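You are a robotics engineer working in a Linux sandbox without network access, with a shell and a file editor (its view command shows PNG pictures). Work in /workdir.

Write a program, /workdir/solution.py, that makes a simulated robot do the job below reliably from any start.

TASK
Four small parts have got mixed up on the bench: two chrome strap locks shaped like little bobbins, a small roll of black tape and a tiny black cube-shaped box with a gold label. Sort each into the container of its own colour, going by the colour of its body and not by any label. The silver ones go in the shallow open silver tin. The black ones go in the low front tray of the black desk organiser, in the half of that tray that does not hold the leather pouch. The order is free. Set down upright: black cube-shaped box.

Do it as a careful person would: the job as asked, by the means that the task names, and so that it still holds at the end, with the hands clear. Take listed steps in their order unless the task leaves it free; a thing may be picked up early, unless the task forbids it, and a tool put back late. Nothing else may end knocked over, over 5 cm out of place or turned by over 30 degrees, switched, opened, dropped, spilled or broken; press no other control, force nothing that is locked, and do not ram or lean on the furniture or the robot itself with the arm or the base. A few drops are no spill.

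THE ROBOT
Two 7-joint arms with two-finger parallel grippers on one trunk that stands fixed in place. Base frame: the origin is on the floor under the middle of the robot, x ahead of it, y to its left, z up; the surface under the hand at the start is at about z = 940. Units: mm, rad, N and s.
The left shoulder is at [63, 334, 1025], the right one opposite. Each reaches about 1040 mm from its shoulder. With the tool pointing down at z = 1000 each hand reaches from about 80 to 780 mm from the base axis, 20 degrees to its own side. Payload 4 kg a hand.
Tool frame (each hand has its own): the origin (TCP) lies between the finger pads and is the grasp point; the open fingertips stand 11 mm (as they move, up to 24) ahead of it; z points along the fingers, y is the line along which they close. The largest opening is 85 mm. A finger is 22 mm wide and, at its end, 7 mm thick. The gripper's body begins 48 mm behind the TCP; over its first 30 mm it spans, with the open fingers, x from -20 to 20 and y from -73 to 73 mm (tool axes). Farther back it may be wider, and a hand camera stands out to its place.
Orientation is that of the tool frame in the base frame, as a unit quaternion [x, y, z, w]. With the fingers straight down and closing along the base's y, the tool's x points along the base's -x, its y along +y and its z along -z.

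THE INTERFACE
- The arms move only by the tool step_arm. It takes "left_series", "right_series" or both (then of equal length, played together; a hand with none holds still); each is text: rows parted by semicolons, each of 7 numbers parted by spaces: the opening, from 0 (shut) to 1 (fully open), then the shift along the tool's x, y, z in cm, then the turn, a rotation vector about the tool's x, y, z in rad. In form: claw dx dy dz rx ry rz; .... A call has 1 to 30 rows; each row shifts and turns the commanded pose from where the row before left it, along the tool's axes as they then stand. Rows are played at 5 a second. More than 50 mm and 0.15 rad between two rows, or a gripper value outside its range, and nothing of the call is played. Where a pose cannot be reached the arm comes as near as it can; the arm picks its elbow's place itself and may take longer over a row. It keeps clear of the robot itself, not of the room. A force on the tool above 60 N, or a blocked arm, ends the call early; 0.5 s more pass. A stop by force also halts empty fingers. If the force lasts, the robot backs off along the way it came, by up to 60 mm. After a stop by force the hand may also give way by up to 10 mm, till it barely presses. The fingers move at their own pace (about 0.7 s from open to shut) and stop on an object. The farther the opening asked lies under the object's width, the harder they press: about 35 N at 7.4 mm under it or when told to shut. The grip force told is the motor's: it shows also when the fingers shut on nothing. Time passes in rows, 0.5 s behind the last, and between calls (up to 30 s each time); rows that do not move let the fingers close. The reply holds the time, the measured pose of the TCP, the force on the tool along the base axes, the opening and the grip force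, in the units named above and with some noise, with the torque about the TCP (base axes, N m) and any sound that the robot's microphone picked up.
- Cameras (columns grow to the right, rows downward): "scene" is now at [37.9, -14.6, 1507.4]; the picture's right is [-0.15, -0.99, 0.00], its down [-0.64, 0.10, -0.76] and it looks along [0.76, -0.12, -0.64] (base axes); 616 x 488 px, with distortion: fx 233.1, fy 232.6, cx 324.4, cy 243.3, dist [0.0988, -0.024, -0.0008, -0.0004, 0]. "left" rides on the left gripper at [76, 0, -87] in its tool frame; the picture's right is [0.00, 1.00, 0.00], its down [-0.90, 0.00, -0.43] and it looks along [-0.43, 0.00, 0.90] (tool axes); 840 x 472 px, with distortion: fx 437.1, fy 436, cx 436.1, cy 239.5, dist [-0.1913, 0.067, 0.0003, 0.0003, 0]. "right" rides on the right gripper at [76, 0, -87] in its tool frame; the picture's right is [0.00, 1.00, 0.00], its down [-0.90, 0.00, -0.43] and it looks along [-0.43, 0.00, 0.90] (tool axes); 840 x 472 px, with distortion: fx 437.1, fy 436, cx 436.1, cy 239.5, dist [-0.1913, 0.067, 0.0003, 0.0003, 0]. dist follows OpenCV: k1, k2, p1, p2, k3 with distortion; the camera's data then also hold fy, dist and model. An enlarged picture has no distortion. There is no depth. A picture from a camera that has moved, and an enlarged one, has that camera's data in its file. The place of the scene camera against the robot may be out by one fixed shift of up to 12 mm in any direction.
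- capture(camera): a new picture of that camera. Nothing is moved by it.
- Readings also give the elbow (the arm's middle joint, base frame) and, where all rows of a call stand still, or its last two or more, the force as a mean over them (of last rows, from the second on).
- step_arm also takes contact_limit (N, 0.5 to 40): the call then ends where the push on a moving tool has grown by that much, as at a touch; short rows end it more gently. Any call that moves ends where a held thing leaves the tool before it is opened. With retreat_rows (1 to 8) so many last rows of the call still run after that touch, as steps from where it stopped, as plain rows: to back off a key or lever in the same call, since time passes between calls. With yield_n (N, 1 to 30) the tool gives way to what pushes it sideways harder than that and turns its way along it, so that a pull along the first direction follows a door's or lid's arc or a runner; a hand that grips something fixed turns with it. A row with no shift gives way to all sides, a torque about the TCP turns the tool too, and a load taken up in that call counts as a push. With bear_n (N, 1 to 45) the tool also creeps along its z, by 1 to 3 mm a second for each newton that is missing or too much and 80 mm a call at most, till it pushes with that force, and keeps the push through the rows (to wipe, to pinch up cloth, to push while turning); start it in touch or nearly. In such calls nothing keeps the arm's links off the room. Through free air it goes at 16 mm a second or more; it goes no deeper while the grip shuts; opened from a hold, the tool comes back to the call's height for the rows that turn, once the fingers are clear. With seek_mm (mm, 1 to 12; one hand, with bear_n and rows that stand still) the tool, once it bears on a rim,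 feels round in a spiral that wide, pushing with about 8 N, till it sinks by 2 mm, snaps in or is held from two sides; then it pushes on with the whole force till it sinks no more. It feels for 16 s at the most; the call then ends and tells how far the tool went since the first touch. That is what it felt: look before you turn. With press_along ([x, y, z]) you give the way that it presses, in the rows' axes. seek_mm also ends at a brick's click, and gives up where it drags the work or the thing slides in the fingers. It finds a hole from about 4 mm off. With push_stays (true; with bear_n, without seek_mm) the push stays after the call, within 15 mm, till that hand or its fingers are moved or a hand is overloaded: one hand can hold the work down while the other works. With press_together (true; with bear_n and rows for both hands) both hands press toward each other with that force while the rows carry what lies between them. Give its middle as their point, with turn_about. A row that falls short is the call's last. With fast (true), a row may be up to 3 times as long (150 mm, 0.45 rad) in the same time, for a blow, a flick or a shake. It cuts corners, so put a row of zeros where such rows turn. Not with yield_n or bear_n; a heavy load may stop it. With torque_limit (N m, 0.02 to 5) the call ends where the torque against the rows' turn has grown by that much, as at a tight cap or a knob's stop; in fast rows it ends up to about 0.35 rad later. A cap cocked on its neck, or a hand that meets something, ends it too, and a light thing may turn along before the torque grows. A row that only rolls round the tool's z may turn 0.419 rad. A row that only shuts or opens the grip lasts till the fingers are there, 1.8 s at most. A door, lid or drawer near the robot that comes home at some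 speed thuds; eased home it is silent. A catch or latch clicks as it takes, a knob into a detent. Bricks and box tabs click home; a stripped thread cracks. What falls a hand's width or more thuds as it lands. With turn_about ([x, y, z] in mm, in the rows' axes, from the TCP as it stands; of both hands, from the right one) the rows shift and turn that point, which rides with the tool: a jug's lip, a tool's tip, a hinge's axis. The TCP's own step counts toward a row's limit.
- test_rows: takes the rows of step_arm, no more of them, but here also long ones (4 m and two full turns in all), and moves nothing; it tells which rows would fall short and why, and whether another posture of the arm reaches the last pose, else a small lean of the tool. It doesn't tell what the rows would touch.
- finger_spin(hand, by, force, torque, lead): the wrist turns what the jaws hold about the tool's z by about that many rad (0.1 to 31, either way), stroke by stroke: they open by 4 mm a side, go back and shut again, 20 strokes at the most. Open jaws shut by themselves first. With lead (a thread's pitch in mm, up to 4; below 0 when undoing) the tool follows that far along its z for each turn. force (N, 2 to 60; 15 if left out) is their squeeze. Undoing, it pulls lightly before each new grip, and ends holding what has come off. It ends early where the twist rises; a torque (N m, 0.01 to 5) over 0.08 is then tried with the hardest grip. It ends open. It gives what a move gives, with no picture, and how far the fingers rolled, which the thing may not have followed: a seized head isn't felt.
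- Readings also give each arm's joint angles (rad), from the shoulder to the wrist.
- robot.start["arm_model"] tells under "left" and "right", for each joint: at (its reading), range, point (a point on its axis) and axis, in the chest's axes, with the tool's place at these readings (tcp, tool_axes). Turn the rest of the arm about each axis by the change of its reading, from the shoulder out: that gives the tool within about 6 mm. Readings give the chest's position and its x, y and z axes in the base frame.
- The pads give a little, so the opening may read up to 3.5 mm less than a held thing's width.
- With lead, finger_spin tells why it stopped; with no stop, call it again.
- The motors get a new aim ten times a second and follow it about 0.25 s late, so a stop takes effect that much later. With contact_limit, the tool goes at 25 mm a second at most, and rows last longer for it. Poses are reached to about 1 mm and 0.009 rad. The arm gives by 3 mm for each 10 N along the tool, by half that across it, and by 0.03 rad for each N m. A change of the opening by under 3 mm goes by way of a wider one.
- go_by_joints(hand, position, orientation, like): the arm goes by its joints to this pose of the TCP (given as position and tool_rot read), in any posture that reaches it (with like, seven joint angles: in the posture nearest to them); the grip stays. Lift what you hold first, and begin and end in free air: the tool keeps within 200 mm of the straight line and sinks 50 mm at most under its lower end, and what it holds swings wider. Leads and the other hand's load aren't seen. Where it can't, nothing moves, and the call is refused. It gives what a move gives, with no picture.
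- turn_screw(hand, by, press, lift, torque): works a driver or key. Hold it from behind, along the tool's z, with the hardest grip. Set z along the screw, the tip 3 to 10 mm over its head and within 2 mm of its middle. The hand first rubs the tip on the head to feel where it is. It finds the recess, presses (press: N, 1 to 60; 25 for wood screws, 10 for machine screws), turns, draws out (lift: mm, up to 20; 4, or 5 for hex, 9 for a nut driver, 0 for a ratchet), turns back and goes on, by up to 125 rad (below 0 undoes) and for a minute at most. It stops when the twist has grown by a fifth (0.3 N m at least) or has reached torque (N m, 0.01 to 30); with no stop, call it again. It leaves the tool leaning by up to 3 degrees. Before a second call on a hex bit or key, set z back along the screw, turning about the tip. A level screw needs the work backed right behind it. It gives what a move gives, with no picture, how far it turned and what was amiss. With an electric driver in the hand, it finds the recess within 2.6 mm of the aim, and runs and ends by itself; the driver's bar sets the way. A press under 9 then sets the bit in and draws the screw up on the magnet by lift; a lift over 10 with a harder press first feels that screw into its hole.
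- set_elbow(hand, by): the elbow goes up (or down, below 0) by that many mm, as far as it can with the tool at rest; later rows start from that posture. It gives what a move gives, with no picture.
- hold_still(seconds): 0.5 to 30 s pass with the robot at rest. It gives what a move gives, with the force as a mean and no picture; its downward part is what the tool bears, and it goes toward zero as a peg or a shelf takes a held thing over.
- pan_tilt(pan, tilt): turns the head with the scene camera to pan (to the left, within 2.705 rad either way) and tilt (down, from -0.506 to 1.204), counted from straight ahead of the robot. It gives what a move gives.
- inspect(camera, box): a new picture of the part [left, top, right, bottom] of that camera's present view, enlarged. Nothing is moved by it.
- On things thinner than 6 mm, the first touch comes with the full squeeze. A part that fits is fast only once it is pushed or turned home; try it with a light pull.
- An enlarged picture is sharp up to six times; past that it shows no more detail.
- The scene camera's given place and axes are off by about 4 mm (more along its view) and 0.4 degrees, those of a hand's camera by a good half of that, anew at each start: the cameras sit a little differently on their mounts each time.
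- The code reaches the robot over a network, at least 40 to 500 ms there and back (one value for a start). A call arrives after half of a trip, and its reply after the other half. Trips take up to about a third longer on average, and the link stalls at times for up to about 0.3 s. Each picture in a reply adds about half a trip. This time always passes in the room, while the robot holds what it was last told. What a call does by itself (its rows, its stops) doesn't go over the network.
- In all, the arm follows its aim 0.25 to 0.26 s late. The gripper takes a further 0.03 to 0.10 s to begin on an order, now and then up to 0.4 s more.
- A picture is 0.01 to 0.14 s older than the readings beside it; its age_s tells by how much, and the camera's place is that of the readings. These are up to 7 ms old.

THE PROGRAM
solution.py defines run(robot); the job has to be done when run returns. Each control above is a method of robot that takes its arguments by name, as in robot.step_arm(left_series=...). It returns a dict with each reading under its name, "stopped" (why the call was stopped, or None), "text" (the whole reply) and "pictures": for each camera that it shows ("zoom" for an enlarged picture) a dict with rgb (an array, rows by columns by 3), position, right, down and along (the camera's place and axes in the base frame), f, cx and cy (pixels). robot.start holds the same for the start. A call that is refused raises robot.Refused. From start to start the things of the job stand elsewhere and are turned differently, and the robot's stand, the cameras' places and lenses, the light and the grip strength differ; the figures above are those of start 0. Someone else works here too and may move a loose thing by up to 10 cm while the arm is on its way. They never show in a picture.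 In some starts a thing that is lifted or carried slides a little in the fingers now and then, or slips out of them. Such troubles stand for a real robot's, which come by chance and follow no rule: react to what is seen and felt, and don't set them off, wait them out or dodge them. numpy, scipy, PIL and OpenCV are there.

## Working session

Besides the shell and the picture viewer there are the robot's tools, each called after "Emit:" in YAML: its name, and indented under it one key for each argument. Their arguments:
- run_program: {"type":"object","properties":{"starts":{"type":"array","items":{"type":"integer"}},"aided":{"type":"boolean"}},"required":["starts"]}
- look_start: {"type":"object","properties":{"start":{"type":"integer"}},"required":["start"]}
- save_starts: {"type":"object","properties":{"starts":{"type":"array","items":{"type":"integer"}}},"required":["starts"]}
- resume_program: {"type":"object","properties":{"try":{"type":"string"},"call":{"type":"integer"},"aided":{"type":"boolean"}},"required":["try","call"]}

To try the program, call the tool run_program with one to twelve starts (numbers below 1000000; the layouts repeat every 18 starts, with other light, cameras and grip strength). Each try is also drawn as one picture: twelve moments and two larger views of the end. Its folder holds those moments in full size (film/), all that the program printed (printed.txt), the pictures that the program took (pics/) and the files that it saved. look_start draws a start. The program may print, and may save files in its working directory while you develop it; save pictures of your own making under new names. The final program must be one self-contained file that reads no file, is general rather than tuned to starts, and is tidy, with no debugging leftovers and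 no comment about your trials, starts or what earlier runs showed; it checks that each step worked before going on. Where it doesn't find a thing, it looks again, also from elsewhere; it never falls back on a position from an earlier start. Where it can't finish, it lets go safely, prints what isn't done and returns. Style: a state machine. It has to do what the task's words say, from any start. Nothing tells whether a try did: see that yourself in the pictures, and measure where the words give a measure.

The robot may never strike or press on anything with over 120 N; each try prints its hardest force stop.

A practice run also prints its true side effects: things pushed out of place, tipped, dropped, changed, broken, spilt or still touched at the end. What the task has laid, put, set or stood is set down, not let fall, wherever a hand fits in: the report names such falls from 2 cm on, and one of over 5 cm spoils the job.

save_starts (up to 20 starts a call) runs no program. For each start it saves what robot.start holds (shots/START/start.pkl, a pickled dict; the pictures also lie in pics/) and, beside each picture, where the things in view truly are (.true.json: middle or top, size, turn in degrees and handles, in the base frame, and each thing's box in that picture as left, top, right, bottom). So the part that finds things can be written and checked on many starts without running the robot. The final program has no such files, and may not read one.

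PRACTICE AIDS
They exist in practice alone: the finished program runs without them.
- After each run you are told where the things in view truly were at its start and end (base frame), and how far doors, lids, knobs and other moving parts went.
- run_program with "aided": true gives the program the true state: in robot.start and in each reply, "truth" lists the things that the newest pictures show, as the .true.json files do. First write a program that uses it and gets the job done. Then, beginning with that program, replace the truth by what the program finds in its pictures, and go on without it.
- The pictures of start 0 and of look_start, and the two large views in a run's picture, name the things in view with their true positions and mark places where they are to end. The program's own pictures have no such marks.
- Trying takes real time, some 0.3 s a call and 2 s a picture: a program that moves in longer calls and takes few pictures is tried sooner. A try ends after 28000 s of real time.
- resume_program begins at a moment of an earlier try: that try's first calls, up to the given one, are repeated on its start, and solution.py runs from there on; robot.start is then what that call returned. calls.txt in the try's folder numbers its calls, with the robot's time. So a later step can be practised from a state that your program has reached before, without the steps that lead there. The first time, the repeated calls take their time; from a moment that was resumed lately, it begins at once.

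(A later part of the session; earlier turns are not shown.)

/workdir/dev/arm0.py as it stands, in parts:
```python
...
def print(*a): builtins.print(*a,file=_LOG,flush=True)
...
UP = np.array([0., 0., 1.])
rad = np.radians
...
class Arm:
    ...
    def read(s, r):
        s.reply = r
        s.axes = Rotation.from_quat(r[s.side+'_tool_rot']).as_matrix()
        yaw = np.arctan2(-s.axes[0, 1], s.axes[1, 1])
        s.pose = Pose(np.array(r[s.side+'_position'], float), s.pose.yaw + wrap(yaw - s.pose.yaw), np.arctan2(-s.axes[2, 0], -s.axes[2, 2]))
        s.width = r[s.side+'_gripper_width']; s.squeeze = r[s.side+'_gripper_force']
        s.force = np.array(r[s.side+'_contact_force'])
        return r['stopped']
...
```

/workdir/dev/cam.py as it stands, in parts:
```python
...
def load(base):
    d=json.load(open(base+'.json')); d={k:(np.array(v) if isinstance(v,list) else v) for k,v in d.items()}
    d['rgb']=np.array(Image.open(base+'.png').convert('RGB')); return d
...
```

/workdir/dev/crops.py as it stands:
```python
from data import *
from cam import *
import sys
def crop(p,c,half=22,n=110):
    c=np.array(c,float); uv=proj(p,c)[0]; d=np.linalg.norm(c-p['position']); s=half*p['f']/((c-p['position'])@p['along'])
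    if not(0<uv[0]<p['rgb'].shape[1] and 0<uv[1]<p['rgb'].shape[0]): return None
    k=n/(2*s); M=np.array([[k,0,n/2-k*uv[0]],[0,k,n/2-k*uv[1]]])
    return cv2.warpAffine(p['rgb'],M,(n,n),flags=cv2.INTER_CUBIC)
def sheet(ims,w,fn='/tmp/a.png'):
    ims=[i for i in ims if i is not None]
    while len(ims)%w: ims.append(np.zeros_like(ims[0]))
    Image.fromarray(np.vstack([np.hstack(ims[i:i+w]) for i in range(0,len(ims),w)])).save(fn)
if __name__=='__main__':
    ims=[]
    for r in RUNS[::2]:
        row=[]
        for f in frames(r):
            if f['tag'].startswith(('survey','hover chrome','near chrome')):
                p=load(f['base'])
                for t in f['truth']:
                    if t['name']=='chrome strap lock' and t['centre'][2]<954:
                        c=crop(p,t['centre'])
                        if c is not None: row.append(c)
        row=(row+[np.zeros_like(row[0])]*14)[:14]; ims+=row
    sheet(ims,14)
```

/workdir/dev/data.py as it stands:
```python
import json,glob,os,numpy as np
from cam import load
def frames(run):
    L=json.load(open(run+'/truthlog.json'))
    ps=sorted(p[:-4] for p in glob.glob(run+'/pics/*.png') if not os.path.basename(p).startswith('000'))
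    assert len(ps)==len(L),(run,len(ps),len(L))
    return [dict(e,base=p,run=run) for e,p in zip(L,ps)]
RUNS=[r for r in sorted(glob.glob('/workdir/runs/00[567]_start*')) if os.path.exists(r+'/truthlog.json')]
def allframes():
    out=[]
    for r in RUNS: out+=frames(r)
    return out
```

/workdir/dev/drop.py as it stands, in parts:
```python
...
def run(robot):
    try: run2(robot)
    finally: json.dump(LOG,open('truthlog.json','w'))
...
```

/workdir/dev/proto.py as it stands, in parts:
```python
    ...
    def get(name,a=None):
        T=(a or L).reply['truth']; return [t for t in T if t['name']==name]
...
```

```bash
cd /workdir && grep -h RESULT runs/008_*/log.txt | cut -c1-220; cd dev; python3 -c "
from crops import *
ims=[]
for r in sorted(glob.glob('/workdir/runs/008*')):
    for f in frames(r):
        if 'dropped' in f['tag']:
            p=load(f['base'])
            for t in f['truth']:
                if f['tag'].endswith(t['name']) and t['tilt']>5: ims.append(crop(p,t['centre'],22 if 'lock' in t['name'] else 45,220))
sheet(ims,5)
"
```

```text
RESULT black shim box h 60 step 30 from [ 463. -220. 1046.] to [421.0, -235.0, 956.0] tilt 90 yaw 39.0 [([408.0, -218.0, 956.0], 90)]
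RESULT roll of black tape h 60 step 18 from [ 310. -263. 1028.] to [329.0, -213.0, 949.0] tilt 0 yaw 46.0 [([408.0, -218.0, 956.0], 90)]
RESULT roll of black tape h 50 step 18 from [ 322. -213. 1018.] to [326.0, -165.0, 949.0] tilt 0 yaw 44.0 [([408.0, -218.0, 956.0], 90)]
RESULT roll of black tape h 72 step 30 from [ 319. -165. 1040.] to [404.0, -172.0, 949.0] tilt 0 yaw 46.0 [([408.0, -218.0, 956.0], 90)]
RESULT chrome strap lock h 60 step 18 from [ 300. -126. 1035.] to [356.0, -142.0, 952.0] tilt 0 yaw -143.0 [([408.0, -218.0, 956.0], 90)]
RESULT chrome strap lock h 50 step 18 from [ 354. -142. 1025.] to [419.0, -127.0, 948.0] tilt 99 yaw -108.0 [([408.0, -218.0, 956.0], 90)]
RESULT black shim box h 72 step 30 from [ 463. -170. 1058.] to [445.0, -225.0, 959.0] tilt 0 yaw 3.0 [([445.0, -225.0, 981.0], 0)]
RESULT black shim box h 60 step 30 from [ 438. -225. 1046.] to [415.0, -287.0, 959.0] tilt 0 yaw 6.0 [([415.0, -287.0, 981.0], 0)]
RESULT black shim box h 72 step 18 from [ 408. -288. 1058.] to [386.0, -315.0, 959.0] tilt 0 yaw 6.0 [([386.0, -315.0, 981.0], 0)]
RESULT black shim box h 50 step 30 from [ 379. -316. 1036.] to [445.0, -357.0, 959.0] tilt 0 yaw 8.0 [([445.0, -357.0, 981.0], 0)]
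RESULT black shim box h 72 step 30 from [ 438. -358. 1058.] to [355.0, -338.0, 959.0] tilt 0 yaw 8.0 [([355.0, -338.0, 981.0], 0)]
RESULT roll of black tape h 72 step 30 from [ 311. -187. 1040.] to [364.0, -143.0, 949.0] tilt 0 yaw -87.0 [([355.0, -338.0, 981.0], 0)]
RESULT roll of black tape h 72 step 18 from [ 357. -143. 1040.] to [361.0, -188.0, 949.0] tilt 0 yaw -86.0 [([355.0, -338.0, 981.0], 0)]
RESULT roll of black tape h 60 step 30 from [ 354. -188. 1028.] to [313.0, -152.0, 949.0] tilt 0 yaw -81.0 [([355.0, -338.0, 981.0], 0)]
RESULT chrome strap lock h 72 step 18 from [ 506.   34. 1047.] to [517.0, 33.0, 948.0] tilt 99 yaw -25.0 []
RESULT black shim box h 50 step 18 from [ 463. -270. 1036.] to [437.0, -301.0, 959.0] tilt 0 yaw -6.0 [([438.0, -302.0, 980.0], 0)]
RESULT black shim box h 60 step 18 from [ 430. -300. 1046.] to [444.0, -326.0, 956.0] tilt 89 yaw 56.0 [([464.0, -319.0, 956.0], 89)]
RESULT roll of black tape h 72 step 30 from [ 370. -339. 1040.] to [370.0, -273.0, 949.0] tilt 0 yaw -17.0 [([464.0, -319.0, 956.0], 89)]
RESULT roll of black tape h 60 step 30 from [ 363. -273. 1028.] to [342.0, -190.0, 949.0] tilt 0 yaw -7.0 []
RESULT roll of black tape h 72 step 18 from [ 335. -190. 1040.] to [362.0, -140.0, 949.0] tilt 0 yaw -15.0 []
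RESULT chrome strap lock h 72 step 30 from [ 538.  -88. 1047.] to [512.0, -142.0, 952.0] tilt 0 yaw 20.0 []
RESULT chrome strap lock h 60 step 30 from [ 510. -142. 1035.] to [445.0, -126.0, 952.0] tilt 0 yaw 0.0 []
```

View /tmp/a.png

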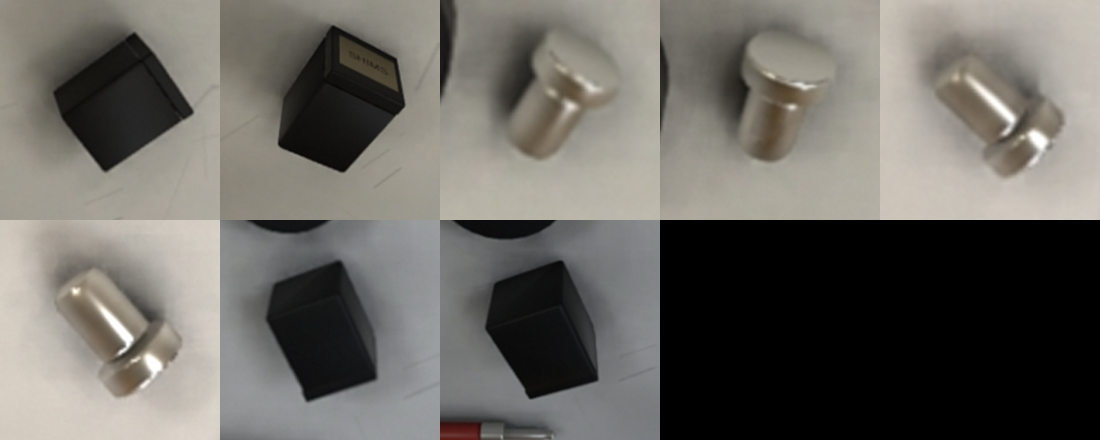

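```bash
cd /workdir/dev && sed -i "s#00\[567\]_start#00[5678]_start#" data.py && cat > see.py <<'EOF'
from collections import namedtuple
import cv2, numpy as np
from scipy.spatial.transform import Rotation
BENCH=940.; UP=np.array([0.,0.,1.]); rad=np.radians
def wrap(a, period=2*np.pi): return (a + period/2) % period - period/2
def tip_ahead(o): return np.sqrt(57.15**2-(o/2-5.4)**2)-32.4
def turned(yaw):
    c,s=np.cos(yaw),np.sin(yaw); return np.array([[c,-s,0],[s,c,0],[0,0,1.]])
def block(xs,ys,zs): return np.array([(x,y,z) for x in xs for y in ys for z in zs],float)
def drum(radius,*zs):
    a=np.arange(24)*np.pi/12
    return np.vstack([np.c_[radius*np.cos(a),radius*np.sin(a),np.full(24,z)] for z in zs])
def tipped(pieces,angle,height):
    R=Rotation.from_rotvec([0,angle,0]); out=[R.apply(p-[0,0,height/2]) for p in pieces]
    low=min(p[:,2].min() for p in out); return [p-[0,0,low] for p in out]
def grid(half,step):
    a=np.arange(-half,half+step/2,step); return np.stack(np.meshgrid(a,a),-1).reshape(-1,2)

class View:
    def __init__(s,pic,tool=None,opening=85,held=0):
        s.eye=np.array(pic['position'],float)
        axes=np.array([pic['right'],pic['down'],pic['along']],float); s.along=axes[2]
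        lens=np.array([[pic['f'],0,pic['cx']],[0,pic.get('fy',pic['f']),pic['cy']],[0,0,1.]])
        rgb=np.asarray(pic['rgb'],np.float32); h,w=rgb.shape[:2]
        wide=lens+[[0,0,w//10],[0,0,h//10],[0,0,0]]
        maps=cv2.initUndistortRectifyMap(lens,np.array(pic.get('dist',np.zeros(5)),float),None,wide,(w+w//5,h+h//5),cv2.CV_32FC1)
        s.f=pic['f']; s.matrix=wide@np.c_[axes,-axes@s.eye]
        s.rgb=cv2.remap(rgb,*maps,cv2.INTER_LINEAR,borderMode=cv2.BORDER_REPLICATE)
        s.open=cv2.remap(np.ones((h,w),np.float32),*maps,cv2.INTER_NEAREST)
        if tool is not None:
            at,ax=tool; g=opening/2; tip=tip_ahead(opening)
            pad=block((-13,13),(g-1.5,g+14),(-14,tip+2))
            links=np.vstack([block((-18,18),(g-3,g+36),(-22,)),block((-18,18),(g-3,g+20),(-2,)),block((-21,21),(0,72),(-62,))])
            parts=[p*[1,k,1] for p in (pad,links) for k in (1,-1)]
            if held: parts.append(block((-held,held),(-held,held),(0,52)))
            for p in parts: cv2.fillConvexPoly(s.open,cv2.convexHull(s.project(at+p@ax.T)).astype(np.int32),0)
        soft=cv2.GaussianBlur(s.rgb,(0,0),.8)
        s.white=np.percentile(soft[s.open>0][::17].mean(1),80)
        s.tone=np.log(soft.mean(2)/s.white+.04)
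        s.busy=cv2.GaussianBlur(abs(s.tone-cv2.GaussianBlur(s.tone,(0,0),2.)),(0,0),1.2)
    def project(s,points):
        q=points@s.matrix[:,:3].T+s.matrix[:,3]
        return (q[...,:2]/np.maximum(q[...,2:],1)).astype(np.float32)
    def outline(s,points,n):
        hull=cv2.convexHull(s.project(points))[:,0]; hull=np.vstack([hull,hull[:1]])
        side=np.diff(hull,axis=0); size=np.hypot(*side.T)+1e-6; run=np.r_[0,np.cumsum(size)]
        t=(np.arange(n)+.5)*run[-1]/n; i=np.searchsorted(run,t)-1; along=side[i]/size[i,None]
        return hull[i]+along*(t-run[i])[:,None], along[:,::-1]*[1,-1]
    def sample(s,layer,uv): return cv2.remap(layer,uv.astype(np.float32),None,cv2.INTER_LINEAR)

def soft(v,half): v=np.maximum(v,0); return v/(v+half)
def mean(v,seen,least=.75): return (v*seen).sum(1)/np.maximum(seen.sum(1),least*seen.shape[1])

def dark_score(view,pieces,shifts,px,d):
    uv,out=view.outline(np.vstack(pieces),48); uv=uv+shifts[:,None]
    a,b=uv-out*d*px,uv+out*d*px
    inner=view.sample(view.tone,a); seen=view.sample(view.open,a)*view.sample(view.open,b)
    return mean(soft(view.sample(view.tone,b)-inner,.3)*np.clip((-.45-inner)/.5,0,1),seen)
def chrome_score(view,pieces,shifts,px,d):
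    a=np.vstack([uv-out*px for uv,out in (view.outline(p,16) for p in pieces)])+shifts[:,None]
    uv,out=view.outline(np.vstack(pieces),24); b=uv+out*(3*px+4)+shifts[:,None]
    return mean(soft(view.sample(view.busy,a)-.008,.015),view.sample(view.open,a),.9)*mean(1-soft(view.sample(view.busy,b)-.012,.015),view.sample(view.open,b))
def rim_score(view,pieces,shifts,px,d):
    uv,out=view.outline(pieces[0],48); uv=uv+shifts[:,None]
    a,b=uv-out*d*px,uv+out*d*px
    inner=view.sample(view.tone,a); step=view.sample(view.tone,b)-inner; seen=view.sample(view.open,a)*view.sample(view.open,b)
    return mean(soft(np.maximum(step,-.5*step),.12)*np.clip((inner+1.9)/.4,0,1),seen,.7)

Shape=namedtuple('Shape','name pieces score period turns step')
LOCK=Shape('lock',[drum(9,0,5),drum(5.7,22.5,23.5)],chrome_score,2*np.pi,1,2)
LYING_LOCK=Shape('lying lock',tipped([drum(9,0,5),drum(6,5,23.5)],rad(99),24),chrome_score,2*np.pi,8,2)
TAPE=Shape('tape',[drum(25,0,18)],dark_score,2*np.pi,1,4)
BOX=Shape('box',[block((-16,16),(-16,16),(0,44))],dark_score,np.pi/2,4,4)
LYING_BOX=Shape('lying box',[block((-22,22),(-16,16),(0,32))],dark_score,np.pi,8,4)
TIN=Shape('tin',[(block((-32.5,32.5),(-20,20),(20,))[:,None]+drum(10,0)).reshape(-1,3)],rim_score,np.pi,15,4)
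Find=namedtuple('Find','score shape at yaw')

def best_near(view,shape,at,yaws,offsets,d):
    mid=at+UP*np.vstack(shape.pieces)[:,2].mean()
    shifts=view.project(mid+np.c_[offsets,np.zeros(len(offsets))])-view.project(mid)
    px=view.f/((mid-view.eye)@view.along)
    scores=np.array([shape.score(view,[at+p@turned(y).T for p in shape.pieces],shifts,px,d) for y in yaws])
    i,j=np.unravel_index(scores.argmax(),scores.shape)
    return Find(float(scores[i,j]),shape,at+np.r_[offsets[j],0],yaws[i])
def refine(view,f):
    shape=f.shape; fan=np.linspace(-.5,.5,5)*shape.period/shape.turns if shape.turns>1 else np.zeros(1)
    for k,d in ((1,2.5),(.5,1.5),(.2,1.5)):
        f=best_near(view,shape,f.at,f.yaw+fan*k*1.3,grid(shape.step*1.5*k,shape.step*k/2),d)
    return f
def search(view,shape,centre,half,keep=6):
    cells=np.c_[centre+grid(max(half-20,0),40),np.full(len(grid(max(half-20,0),40)),BENCH)]
    uv=view.project(cells+UP*15)[:,None]
    rough=cv2.dilate(view.busy*view.open,np.ones((61,61),np.uint8))
    cells=cells[view.sample(rough,uv)[:,0]>.025]
    yaws=np.arange(shape.turns)*shape.period/shape.turns
    found=sorted((best_near(view,shape,c,yaws,grid(20,shape.step),3.) for c in cells),key=lambda f:-f.score)
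    out=[]
    for f in sorted((refine(view,f) for f in found[:keep]),key=lambda f:-f.score):
        if all(np.linalg.norm(f.at-g.at)>15 for g in out): out.append(f)
    return out
EOF
cat > ev.py <<'EOF'
import sys,time,pickle
from data import *
from cam import load
from see import *
import see
from multiprocessing import Pool
cv2.setNumThreads(1)
def axes(yaw,lean):
    c,s,cl,sl=np.cos(yaw),np.sin(yaw),np.cos(lean),np.sin(lean)
    return np.array([[-c*cl,-s,c*sl],[-s*cl,c,s*sl],[-sl,0,-cl]])
def view(f):
    at,yaw,lean,w=f['pose']; held=0 if not f['tag'].startswith(('held','tin','before','over')) or f['tag']=='tin after' else w/2+4
    return View(load(f['base']),(np.array(at),axes(yaw,lean)),min(w,85),held)
NAMES={'lock':'chrome strap lock','lying lock':'chrome strap lock','tape':'roll of black tape','box':'black shim box','lying box':'black shim box','tin':'pick tin'}
SH={s.name:s for s in (LOCK,LYING_LOCK,TAPE,BOX,LYING_BOX,TIN)}
def known(f,name):
    T=[t for t in f['truth'] if t['name']==name]
    if f['tag'].startswith('survey'):
        T=T+[t for g in frames(f['run']) if g['tag'].startswith('survey') for t in g['truth'] if t['name']==name]
    return T
def job(a):
    f,name=a; v=view(f); t0=time.time(); F=search(v,SH[name],np.array([520,-180]),400); dt=time.time()-t0
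    T=known(f,NAMES[name]); out=[]
    for x in F:
        d=[(np.linalg.norm(x.at[:2]-t['centre'][:2]),i) for i,t in enumerate(T)]
        e,i=min(d) if d else (999,0)
        out.append((x.score,e,x.at,np.degrees(wrap(x.yaw-rad(T[i]['yaw']),x.shape.period)) if d else 0))
    return f,out,dt
if __name__=='__main__':
    name=sys.argv[1]; tags=tuple(sys.argv[2].split(','))
    F=[f for f in allframes() if f['tag'].startswith(tags) and f['pose']]
    res=Pool(2).map(job,[(f,name) for f in F])
    print('time',np.mean([r[2] for r in res]).round(2))
    per={}
    for f,out,dt in res:
        key=f['run'][-11:] if tags==('survey',) else f['base'][-30:]
        P=per.setdefault(key,{})
        for s,e,at,dy in out:
            if e<12:
                k=[q for q in P if np.hypot(q[0]-at[0],q[1]-at[1])<15]; k=k[0] if k else tuple(at[:2].round())
                P[k]=max(P.get(k,(0,)),(round(s,2),round(e,1),round(dy)))
    if tags==('survey',):
        for k,P in per.items(): print(k,[tuple(map(float,v)) for v in P.values()])
    else:
        A=np.array([max(P.values()) if P else (0,0,0) for P in per.values()]); print('n',len(A),'scores',np.sort(A[:,0])[:12],np.median(A[:,0]),'err',np.sort(A[:,1])[::-1][:8],np.median(A[:,1]),'yaw',np.sort(abs(A[:,2]))[::-1][:6])
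    bad=sorted(((s,f['base'][14:],at) for f,out,dt in res for s,e,at,dy in out if e>=12),key=lambda b:-b[0])
    for s,b,at in bad[:10]: print('FALSE',round(s,2),b,at.round())
    from crops import crop,sheet
    sheet([crop(load('/workdir/runs/'+b),at+[0,0,12],30 if 'lock' in name else 60,150) for s,b,at in bad[:20]],10)
EOF
python3 - <<'EOF'
from ev import *
from PIL import Image
ims=[]
for f in frames('/workdir/runs/007_start13'):
    if f['tag'] in('survey1','near chrome strap lock','tin near','before tray') :
        v=view(f); im=(255*(v.rgb/255)**.6); im[v.open==0]=im[v.open==0]*[1.4,.8,.8]; ims.append(cv2.resize(np.clip(im,0,255).astype(np.uint8),None,fx=.5,fy=.5))
Image.fromarray(np.vstack([np.hstack(ims[:3]),np.hstack(ims[-3:])])).save('/tmp/b.png')
EOF
time python3 ev.py lock survey
```

```text
time 0.13
/005_start0 [(0.79, 2.8, 149.0), (0.77, 3.3, -67.0)]
/006_start1 [(0.78, 3.1, -22.0), (0.76, 2.3, 92.0)]
/006_start2 [(0.81, 2.5, -41.0), (0.81, 1.8, 134.0)]
/006_start3 [(0.77, 3.9, -159.0), (0.78, 2.2, -22.0)]
/006_start4 [(0.8, 2.7, 78.0), (0.78, 2.8, 146.0)]
/006_start5 [(0.81, 1.2, -140.0), (0.79, 0.3, 95.0)]
/006_start6 [(0.82, 3.4, -125.0), (0.8, 4.0, -82.0)]
/006_start7 [(0.83, 0.4, 79.0), (0.8, 1.4, -159.0)]
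/006_start8 [(0.79, 2.7, 19.0), (0.72, 1.0, 158.0)]
/006_start9 [(0.82, 2.0, 50.0), (0.79, 0.9, -143.0)]
007_start10 [(0.81, 2.7, -171.0), (0.82, 2.3, 10.0)]
007_start11 [(0.77, 0.9, -16.0), (0.74, 1.6, -122.0)]
007_start12 [(0.79, 0.8, -20.0), (0.77, 0.4, -25.0)]
007_start13 [(0.8, 0.6, 104.0), (0.7, 2.2, -116.0)]
007_start14 [(0.77, 1.6, 163.0), (0.57, 4.6, 59.0)]
007_start15 [(0.79, 4.1, 176.0), (0.78, 3.2, -11.0)]
007_start16 [(0.77, 1.0, -41.0), (0.79, 0.3, -35.0)]
007_start17 [(0.81, 1.5, 168.0), (0.8, 1.0, -13.0)]
007_start21 [(0.84, 3.5, -159.0), (0.83, 1.8, -22.0)]
007_start22 [(0.79, 3.5, 78.0), (0.78, 5.0, 146.0)]
FALSE 0.86 007_start13/pics/012_right [ 635. -180.  940.]
FALSE 0.85 007_start10/pics/011_right [ 638. -183.  940.]
FALSE 0.79 005_start0/pics/011_right [ 633. -230.  940.]
FALSE 0.77 007_start13/pics/005_right [ 322. -186.  940.]
FALSE 0.77 007_start17/pics/005_right [ 346. -202.  940.]
FALSE 0.76 006_start9/pics/007_right [ 768. -248.  940.]
FALSE 0.76 006_start5/pics/007_right [ 767. -249.  940.]
FALSE 0.76 007_start17/pics/012_right [ 636. -236.  940.]
FALSE 0.76 007_start10/pics/004_right [ 322. -225.  940.]
FALSE 0.75 005_start0/pics/004_right [ 316. -264.  940.]
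real	0m8.424s
user	0m15.009s
sys	0m0.756s
```

View /tmp/b.png

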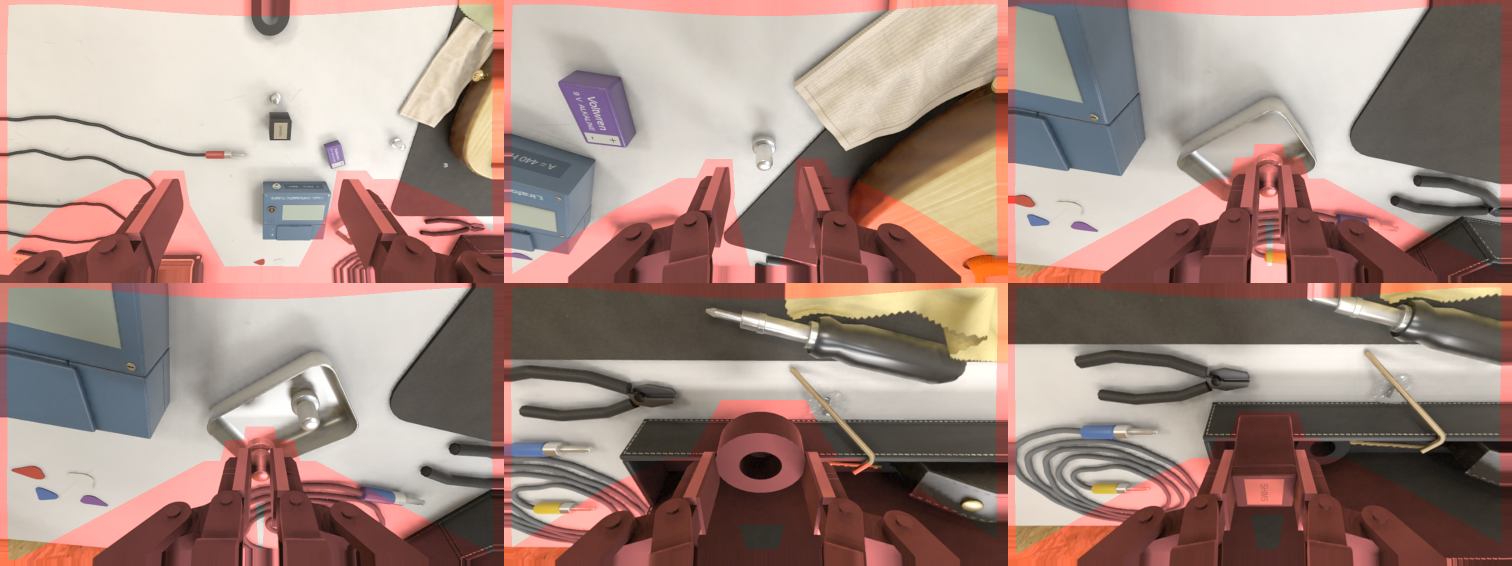

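View /tmp/a.png

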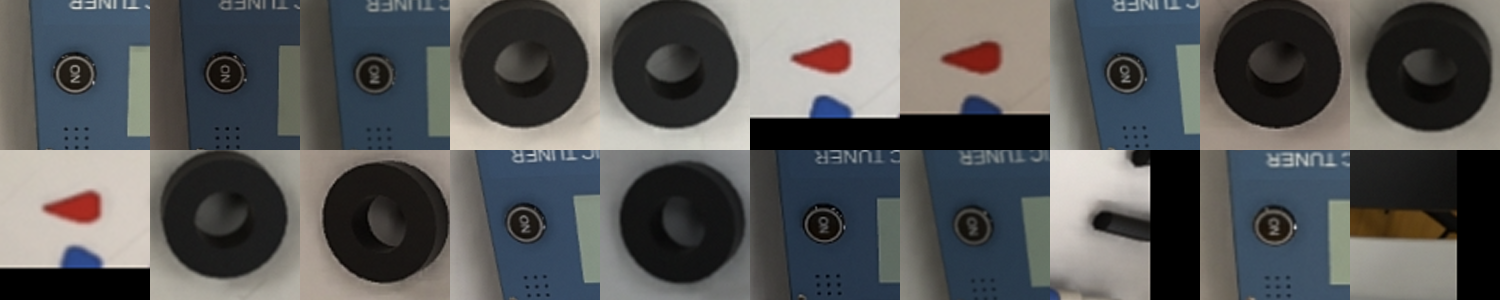

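```bash
cd /workdir/dev && python3 - <<'EOF'
s=open('see.py').read()
s=s.replace("""        s.white=np.percentile(soft[s.open>0][::17].mean(1),80)
        s.tone=np.log(soft.mean(2)/s.white+.04)
""","""        some=soft[s.open>0][::17]; level=some.mean(1)
        some=some[(level>=np.percentile(level,60))]
        s.white=np.median(some,axis=0) if white is None else white*np.median(some)/white.mean()
        logs=np.log(soft/s.white+.04).astype(np.float32); s.tone=logs.mean(2)
        s.tint=np.ptp(cv2.GaussianBlur(logs,(0,0),1.5),axis=2)
""").replace("opening=85,held=0):","opening=85,held=0,white=None):")
s=s.replace("""    return mean(soft(view.sample(view.busy,a)-.008,.015),view.sample(view.open,a),.9)*""","""    silver=ramp(view.sample(view.tone,a).mean(1),-1.2,-.8)*ramp(view.sample(view.tint,a).mean(1),.45,.25)
    return silver*mean(soft(view.sample(view.busy,a)-.008,.015),view.sample(view.open,a),.9)*""")
s=s.replace("def mean(","def ramp(v,zero,one): return np.clip((v-zero)/(one-zero),0,1)\ndef mean(")
s=s.replace("*np.clip((-.45-inner)/.5,0,1),seen)","*ramp(inner,-.45,-.95)*ramp(view.sample(view.tint,a),.6,.35),seen)")
s=s.replace("*np.clip((inner+1.9)/.4,0,1),seen,.7)","*ramp(inner,-1.9,-1.5)*ramp(view.sample(view.tint,a),.5,.3),seen,.7)")
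s=s.replace("block((-18,18),(g-3,g+36),(-22,)),block((-18,18),(g-3,g+20),(-2,)),block((-21,21),(0,72),(-62,))","block((-17,17),(g-1,g+35),(-22,)),block((-12,12),(g,g+20),(-2,)),block((-20,20),(g/2,64),(-48,))")
s=s.replace("block((-13,13),(g-1.5,g+14),(-14,tip+2))","block((-12,12),(g-1,g+13),(-14,tip+1))")
open('see.py','w').write(s)
EOF
python3 ev.py lock survey | cut -c1-100| tail -14; cp /tmp/a.png /tmp/l.png; python3 ev.py tape survey | tr '\n' ' '; echo;  cp /tmp/a.png /tmp/t.png; python3 ev.py box survey | tr '\n' ' '; echo; cp /tmp/a.png /tmp/x.png; python3 ev.py tin survey | tr '\n' ' '
python3 -c "
from PIL import Image; import numpy as np
Image.fromarray(np.vstack([np.array(Image.open('/tmp/%s.png'%k))[:150] for k in 'ltxa'])).save('/tmp/b.png')"
```

```text
007_start16 [(0.77, 1.0, -41.0), (0.79, 0.3, -35.0)]
007_start17 [(0.81, 1.5, 168.0), (0.8, 1.0, -13.0)]
007_start21 [(0.84, 3.5, -159.0), (0.83, 1.8, -22.0)]
007_start22 [(0.79, 3.5, 78.0), (0.78, 5.0, 146.0)]
FALSE 0.72 006_start8/pics/012_right [669. 101. 940.]
FALSE 0.7 006_start9/pics/011_right [666.  98. 940.]
FALSE 0.68 007_start10/pics/007_right [ 465. -575.  940.]
FALSE 0.66 006_start4/pics/011_right [669.  46. 940.]
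FALSE 0.66 007_start17/pics/009_right [ 481. -239.  940.]
FALSE 0.66 006_start5/pics/011_right [665.  98. 940.]
FALSE 0.66 007_start14/pics/007_right [ 459. -585.  940.]
FALSE 0.65 006_start1/pics/011_right [665.  50. 940.]
FALSE 0.65 007_start13/pics/007_right [ 460. -568.  940.]
FALSE 0.65 007_start10/pics/011_right [715. 142. 940.]
time 0.07 /005_start0 [(0.79, 3.0, -43.0)] /006_start1 [(0.76, 2.4, -100.0)] /006_start2 [(0.79, 2.6, -111.0)] /006_start3 [(0.77, 5.8, 17.0)] /006_start4 [(0.77, 3.0, -37.0)] /006_start5 [(0.8, 2.6, -30.0)] /006_start6 [(0.8, 4.7, -162.0)] /006_start7 [(0.78, 0.8, -58.0)] /006_start8 [(0.75, 1.1, 85.0)] /006_start9 [(0.75, 1.1, -2.0)] 007_start10 [(0.8, 2.6, -147.0)] 007_start11 [(0.76, 1.5, 12.0)] 007_start12 [(0.77, 0.4, 89.0)] 007_start13 [(0.79, 0.7, 64.0)] 007_start14 [(0.75, 2.2, 141.0)] 007_start15 [(0.79, 5.1, -20.0)] 007_start16 [(0.73, 2.6, 92.0)] 007_start17 [(0.79, 0.8, 48.0)] 007_start21 [(0.81, 2.6, 17.0)] 007_start22 [(0.74, 5.5, -37.0)] FALSE 0.44 007_start10/pics/011_right [ 698. -502.  940.] FALSE 0.43 006_start5/pics/004_right [184.  41. 940.] FALSE 0.43 007_start13/pics/012_right [ 694. -501.  940.] FALSE 0.43 005_start0/pics/011_right [ 694. -547.  940.] FALSE 0.43 006_start9/pics/004_right [186.  41. 940.] FALSE 0.43 007_start15/pics/007_right [ 525. -273.  940.] FALSE 0.42 007_start11/pics/010_right [765. 195. 940.] FALSE 0.42 006_start8/pics/004_right [188.  41. 940.] FALSE 0.42 007_start17/pics/009_right [766. 193. 940.] FALSE 0.41 007_start10/pics/004_right [238.  86. 940.] 
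time 0.27 /005_start0 [(0.72, 3.5, -1.0)] /006_start1 [(0.67, 3.3, 0.0)] /006_start2 [(0.7, 2.6, 0.0)] /006_start3 [(0.69, 1.6, 1.0)] /006_start4 [(0.69, 2.0, 0.0)] /006_start5 [(0.75, 1.6, 0.0)] /006_start6 [(0.75, 5.8, 1.0)] /006_start7 [(0.74, 0.6, 1.0)] /006_start8 [(0.7, 1.0, 0.0)] /006_start9 [(0.74, 1.3, 0.0)] 007_start10 [(0.74, 2.4, 1.0)] 007_start11 [(0.68, 1.5, -1.0)] 007_start12 [(0.69, 0.6, 0.0)] 007_start13 [(0.73, 1.0, 0.0)] 007_start14 [(0.7, 1.7, -1.0)] 007_start15 [(0.74, 4.2, 1.0)] 007_start16 [(0.61, 2.4, 0.0)] 007_start17 [(0.74, 1.2, 1.0)] 007_start21 [(0.77, 2.2, -1.0)] 007_start22 [(0.63, 3.3, -1.0)] FALSE 0.6 006_start6/pics/004_right [ 326. -152.  940.] FALSE 0.57 007_start21/pics/005_right [ 370. -334.  940.] FALSE 0.57 006_start3/pics/005_right [ 363. -338.  940.] FALSE 0.57 006_start1/pics/004_right [ 322. -143.  940.] FALSE 0.57 007_start21/pics/007_right [ 378. -336.  940.] FALSE 0.56 006_start3/pics/007_right [ 374. -336.  940.] FALSE 0.56 005_start0/pics/004_right [ 308. -260.  940.] FALSE 0.55 007_start15/pics/005_right [ 346. -357.  940.] FALSE 0.54 007_start15/pics/007_right [ 351. -358.  940.] FALSE 0.52 007_start11/pics/005_right [ 256. -100.  940.] 
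time 0.83 /005_start0 [(0.75, 3.8, 0.0)] /006_start1 [(0.76, 3.4, 1.0)] /006_start2 [(0.79, 3.8, 2.0)] /006_start3 [(0.71, 5.1, 1.0)] /006_start4 [(0.76, 4.4, 0.0)] /006_start5 [(0.8, 3.0, 0.0)] /006_start6 [(0.73, 5.4, 1.0)] /006_start7 [(0.71, 4.7, 1.0)] /006_start8 [(0.76, 0.6, -1.0)] /006_start9 [(0.78, 1.1, -1.0)] 007_start10 [(0.76, 4.0, 1.0)] 007_start11 [(0.76, 2.4, -2.0)] 007_start12 [(0.71, 1.9, 1.0)] 007_start13 [(0.8, 1.4, 0.0)] 007_start14 [(0.76, 3.7, 2.0)] 007_start15 [(0.8, 5.1, -1.0)] 007_start16 [(0.66, 3.5, 1.0)] 007_start17 [(0.78, 1.7, 0.0)] 007_start21 [(0.76, 2.2, -1.0)] 007_start22 [(0.71, 4.1, 0.0)] FALSE 0.75 007_start13/pics/012_right [810.   4. 940.] FALSE 0.74 007_start10/pics/011_right [788.  34. 940.] FALSE 0.74 007_start21/pics/009_right [780. -45. 940.] FALSE 0.74 007_start10/pics/011_right [814.  -1. 940.] FALSE 0.73 006_start7/pics/010_right [775. -47. 940.] FALSE 0.73 007_start15/pics/009_right [825. -40. 940.] FALSE 0.73 007_start13/pics/012_right [788.  39. 940.] FALSE 0.72 006_start4/pics/009_right [730. -45. 940.] FALSE 0.72 006_start6/pics/009_right [829. -15. 940.] FALSE 0.72 006_start6/pics/011_right [827. -12. 940.] 
```

View /tmp/b.png

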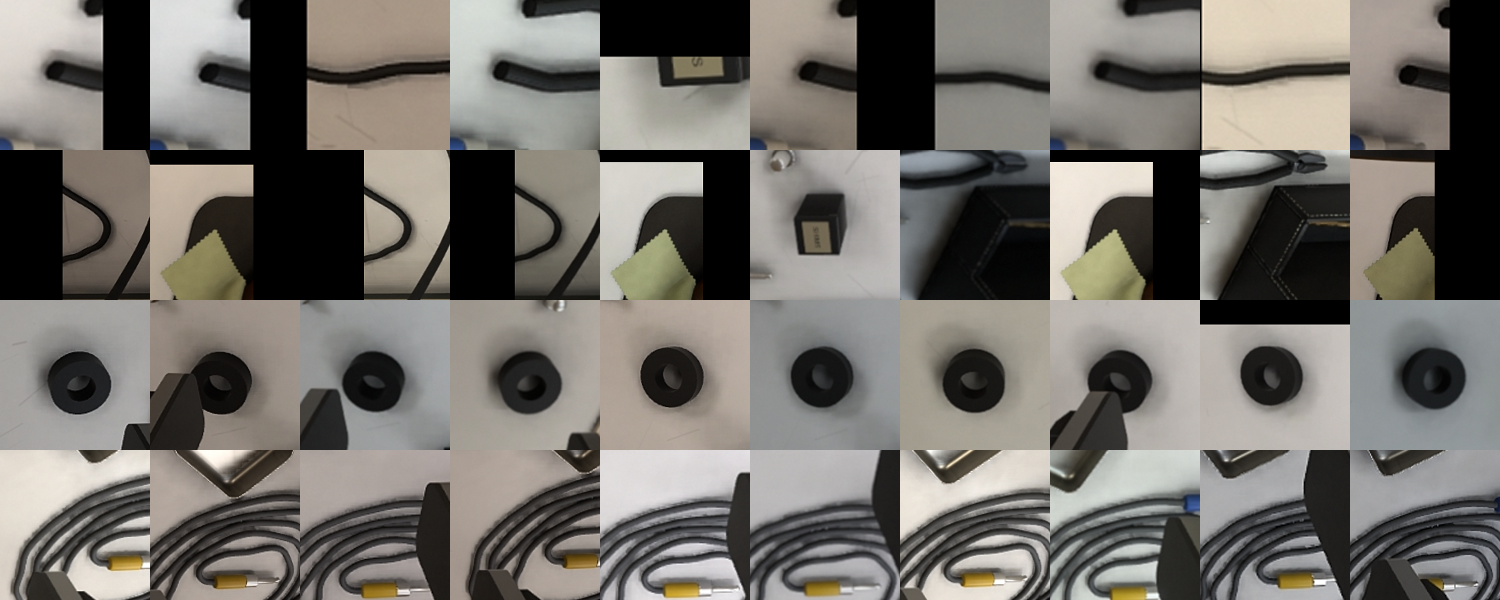

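```bash
cd /workdir/dev && python3 - <<'EOF'
s=open('see.py').read()
s=s.replace("silver=ramp(view.sample(view.tone,a).mean(1),-1.2,-.8)*","tone=np.sort(view.sample(view.tone,a),axis=1)\n    silver=ramp(tone[:,16]-tone[:,3],1.1,.7)*ramp(tone[:,16],-1.2,-.8)*")
s=s.replace("""    return mean(soft(np.maximum(step,-.5*step)""","""    calm=lambda p: 1-mean(soft(view.sample(view.busy,p)-.015,.02),view.sample(view.open,p),.1)
    mid=uv.mean(1,keepdims=True)
    return ramp(calm(mid+(uv-mid)*1.3),.3,.7)*ramp(calm(mid+(uv-mid)*.55),.2,.5)*mean(soft(np.maximum(step,-.5*step)""")
open('see.py','w').write(s)
EOF
python3 ev.py lock survey | sed -E 's/, [-0-9.]+\)/)/g' | tr '\n' ' '; echo; cp /tmp/a.png /tmp/l.png;  python3 ev.py tin survey | tr '\n' ' '; cp /tmp/a.png /tmp/t.png; echo
python3 ev.py lock "hover chrome,near chrome" | head -6;  cp /tmp/a.png /tmp/x.png; python3 ev.py tape "hover roll,near roll"| head -4; python3 ev.py box "hover black,near black"| head -4;  python3 ev.py tin "tin after"| head -4; python3 ev.py tin "tin near"| head -4;  python3 ev.py tin "tin"| head -6
python3 -c "
from PIL import Image; import numpy as np
Image.fromarray(np.vstack([np.array(Image.open('/tmp/%s.png'%k))[:150] for k in 'ltxa'])).save('/tmp/b.png')"
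```

```text
time 0.15 /005_start0 [(0.79, 2.8), (0.77, 3.3)] /006_start1 [(0.78, 3.1), (0.76, 2.3)] /006_start2 [(0.81, 2.5), (0.81, 1.8)] /006_start3 [(0.77, 3.9), (0.78, 2.2)] /006_start4 [(0.8, 2.7), (0.78, 2.8)] /006_start5 [(0.81, 2.0), (0.79, 0.3)] /006_start6 [(0.82, 3.4), (0.8, 4.0)] /006_start7 [(0.83, 0.4), (0.8, 1.4)] /006_start8 [(0.8, 2.7), (0.72, 1.0)] /006_start9 [(0.82, 2.0), (0.79, 0.9)] 007_start10 [(0.81, 2.7), (0.82, 2.3)] 007_start11 [(0.77, 0.9), (0.74, 1.6)] 007_start12 [(0.79, 0.8), (0.77, 0.4)] 007_start13 [(0.8, 0.6), (0.7, 2.2)] 007_start14 [(0.77, 1.6), (0.57, 4.6)] 007_start15 [(0.79, 4.1), (0.78, 3.2)] 007_start16 [(0.77, 1.0), (0.79, 0.3)] 007_start17 [(0.81, 1.5), (0.8, 1.0)] 007_start21 [(0.84, 3.5), (0.83, 1.8)] 007_start22 [(0.79, 3.5), (0.78, 5.0)] FALSE 0.7 007_start13/pics/012_right [ 637. -180.  940.] FALSE 0.63 006_start6/pics/007_right [721. -90. 940.] FALSE 0.63 007_start10/pics/009_right [710. -27. 940.] FALSE 0.63 007_start12/pics/009_right [669. -46. 940.] FALSE 0.63 006_start1/pics/004_right [ 540. -272.  940.] FALSE 0.62 006_start5/pics/009_right [622. -38. 940.] FALSE 0.62 007_start10/pics/011_right [709. -30. 940.] FALSE 0.62 006_start3/pics/005_right [ 584. -275.  940.] FALSE 0.62 007_start13/pics/009_right [706. -38. 940.] FALSE 0.62 006_start9/pics/009_right [632.  97. 940.] 
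time 1.56 /005_start0 [(0.75, 3.8, 0.0)] /006_start1 [(0.76, 3.4, 1.0)] /006_start2 [(0.79, 3.8, 2.0)] /006_start3 [(0.71, 5.1, 1.0)] /006_start4 [(0.76, 4.4, 0.0)] /006_start5 [(0.8, 3.0, 0.0)] /006_start6 [(0.73, 4.8, 1.0)] /006_start7 [(0.71, 4.7, 1.0)] /006_start8 [(0.76, 0.6, -1.0)] /006_start9 [(0.78, 1.1, -1.0)] 007_start10 [(0.76, 4.0, 1.0)] 007_start11 [(0.76, 2.4, -2.0)] 007_start12 [(0.71, 1.9, 1.0)] 007_start13 [(0.8, 1.4, 0.0)] 007_start14 [(0.76, 3.7, 2.0)] 007_start15 [(0.79, 5.4, -2.0)] 007_start16 [(0.66, 3.5, 1.0)] 007_start17 [(0.78, 1.7, 0.0)] 007_start21 [(0.76, 2.2, -1.0)] 007_start22 [(0.71, 4.1, 0.0)] FALSE 0.67 007_start13/pics/009_right [679. -11. 940.] FALSE 0.67 006_start2/pics/007_right [ 689. -133.  940.] FALSE 0.66 007_start13/pics/012_right [677. -15. 940.] FALSE 0.66 005_start0/pics/009_right [554. -35. 940.] FALSE 0.65 006_start8/pics/009_right [ 634. -547.  940.] FALSE 0.65 007_start16/pics/011_right [ 807. -151.  940.] FALSE 0.65 006_start1/pics/004_right [ 497. -106.  940.] FALSE 0.64 007_start11/pics/010_right [ 683. -552.  940.] FALSE 0.64 007_start12/pics/009_right [684. -68. 940.] FALSE 0.63 006_start5/pics/009_right [ 633. -550.  940.] 
time 0.07
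n 68 scores [0.   0.65 0.67 0.68 0.69 0.69 0.69 0.7  0.7  0.71 0.71 0.71] 0.78 err [7.5 6.  4.5 4.2 4.2 3.9 3.8 3.6] 1.8 yaw [176. 176. 176. 171. 171. 168.]
FALSE 0.67 007_start16/pics/037_right [ 382. -244.  940.]
FALSE 0.64 007_start13/pics/035_right [ 591. -172.  940.]
FALSE 0.64 007_start15/pics/014_right [660. -47. 940.]
FALSE 0.63 007_start10/pics/035_right [444.  28. 940.]
time 0.04
n 27 scores [0.   0.   0.77 0.78 0.78 0.78 0.78 0.79 0.79 0.79 0.8  0.8 ] 0.81 err [4.6 4.1 4.1 4.  3.6 3.2 3.1 3.1] 2.4 yaw [162. 147. 147. 141. 141. 111.]
FALSE 0.47 007_start10/pics/064_left [ 481. -540.  940.]
FALSE 0.47 007_start13/pics/064_left [ 495. -522.  940.]
time 0.22
n 27 scores [0.   0.   0.71 0.73 0.78 0.79 0.79 0.79 0.79 0.8  0.8  0.8 ] 0.81 err [5.1 5.1 4.8 4.1 4.1 4.  3.7 3.7] 2.6 yaw [1. 1. 1. 1. 1. 1.]
FALSE 0.5 006_start2/pics/083_left [738. 112. 940.]
FALSE 0.48 007_start21/pics/088_left [729. 111. 940.]
time 0.83
n 39 scores [0.58 0.62 0.63 0.65 0.68 0.68 0.69 0.69 0.71 0.71 0.71 0.72] 0.74 err [7.8 7.4 6.5 6.4 5.9 5.6 5.2 5.1] 2.6 yaw [12.  7.  4.  2.  2.  2.]
FALSE 0.67 007_start22/pics/051_right [737. -49. 940.]
FALSE 0.66 006_start6/pics/029_right [775. 113. 940.]
time 0.46
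n 19 scores [0.   0.   0.   0.   0.   0.47 0.61 0.62 0.65 0.66 0.73 0.74] 0.66 err [11.5 10.6 10.   6.2  4.4  3.9  3.5  3.2] 2.3 yaw [27.  8.  4.  2.  2.  1.]
FALSE 0.76 007_start16/pics/026_right [822. -15. 940.]
FALSE 0.69 007_start16/pics/052_right [830. -37. 940.]
time 0.68
n 98 scores [0.   0.   0.   0.   0.   0.   0.   0.   0.   0.47 0.54 0.58] 0.72 err [11.5 10.6 10.  10.   8.9  8.6  8.   7.8] 3.0 yaw [27. 19. 12.  8.  7.  7.]
FALSE 0.76 007_start16/pics/026_right [822. -15. 940.]
FALSE 0.75 007_start16/pics/050_right [834. -21. 940.]
FALSE 0.69 007_start16/pics/052_right [830. -37. 940.]
FALSE 0.68 007_start16/pics/023_right [827.  11. 940.]
```

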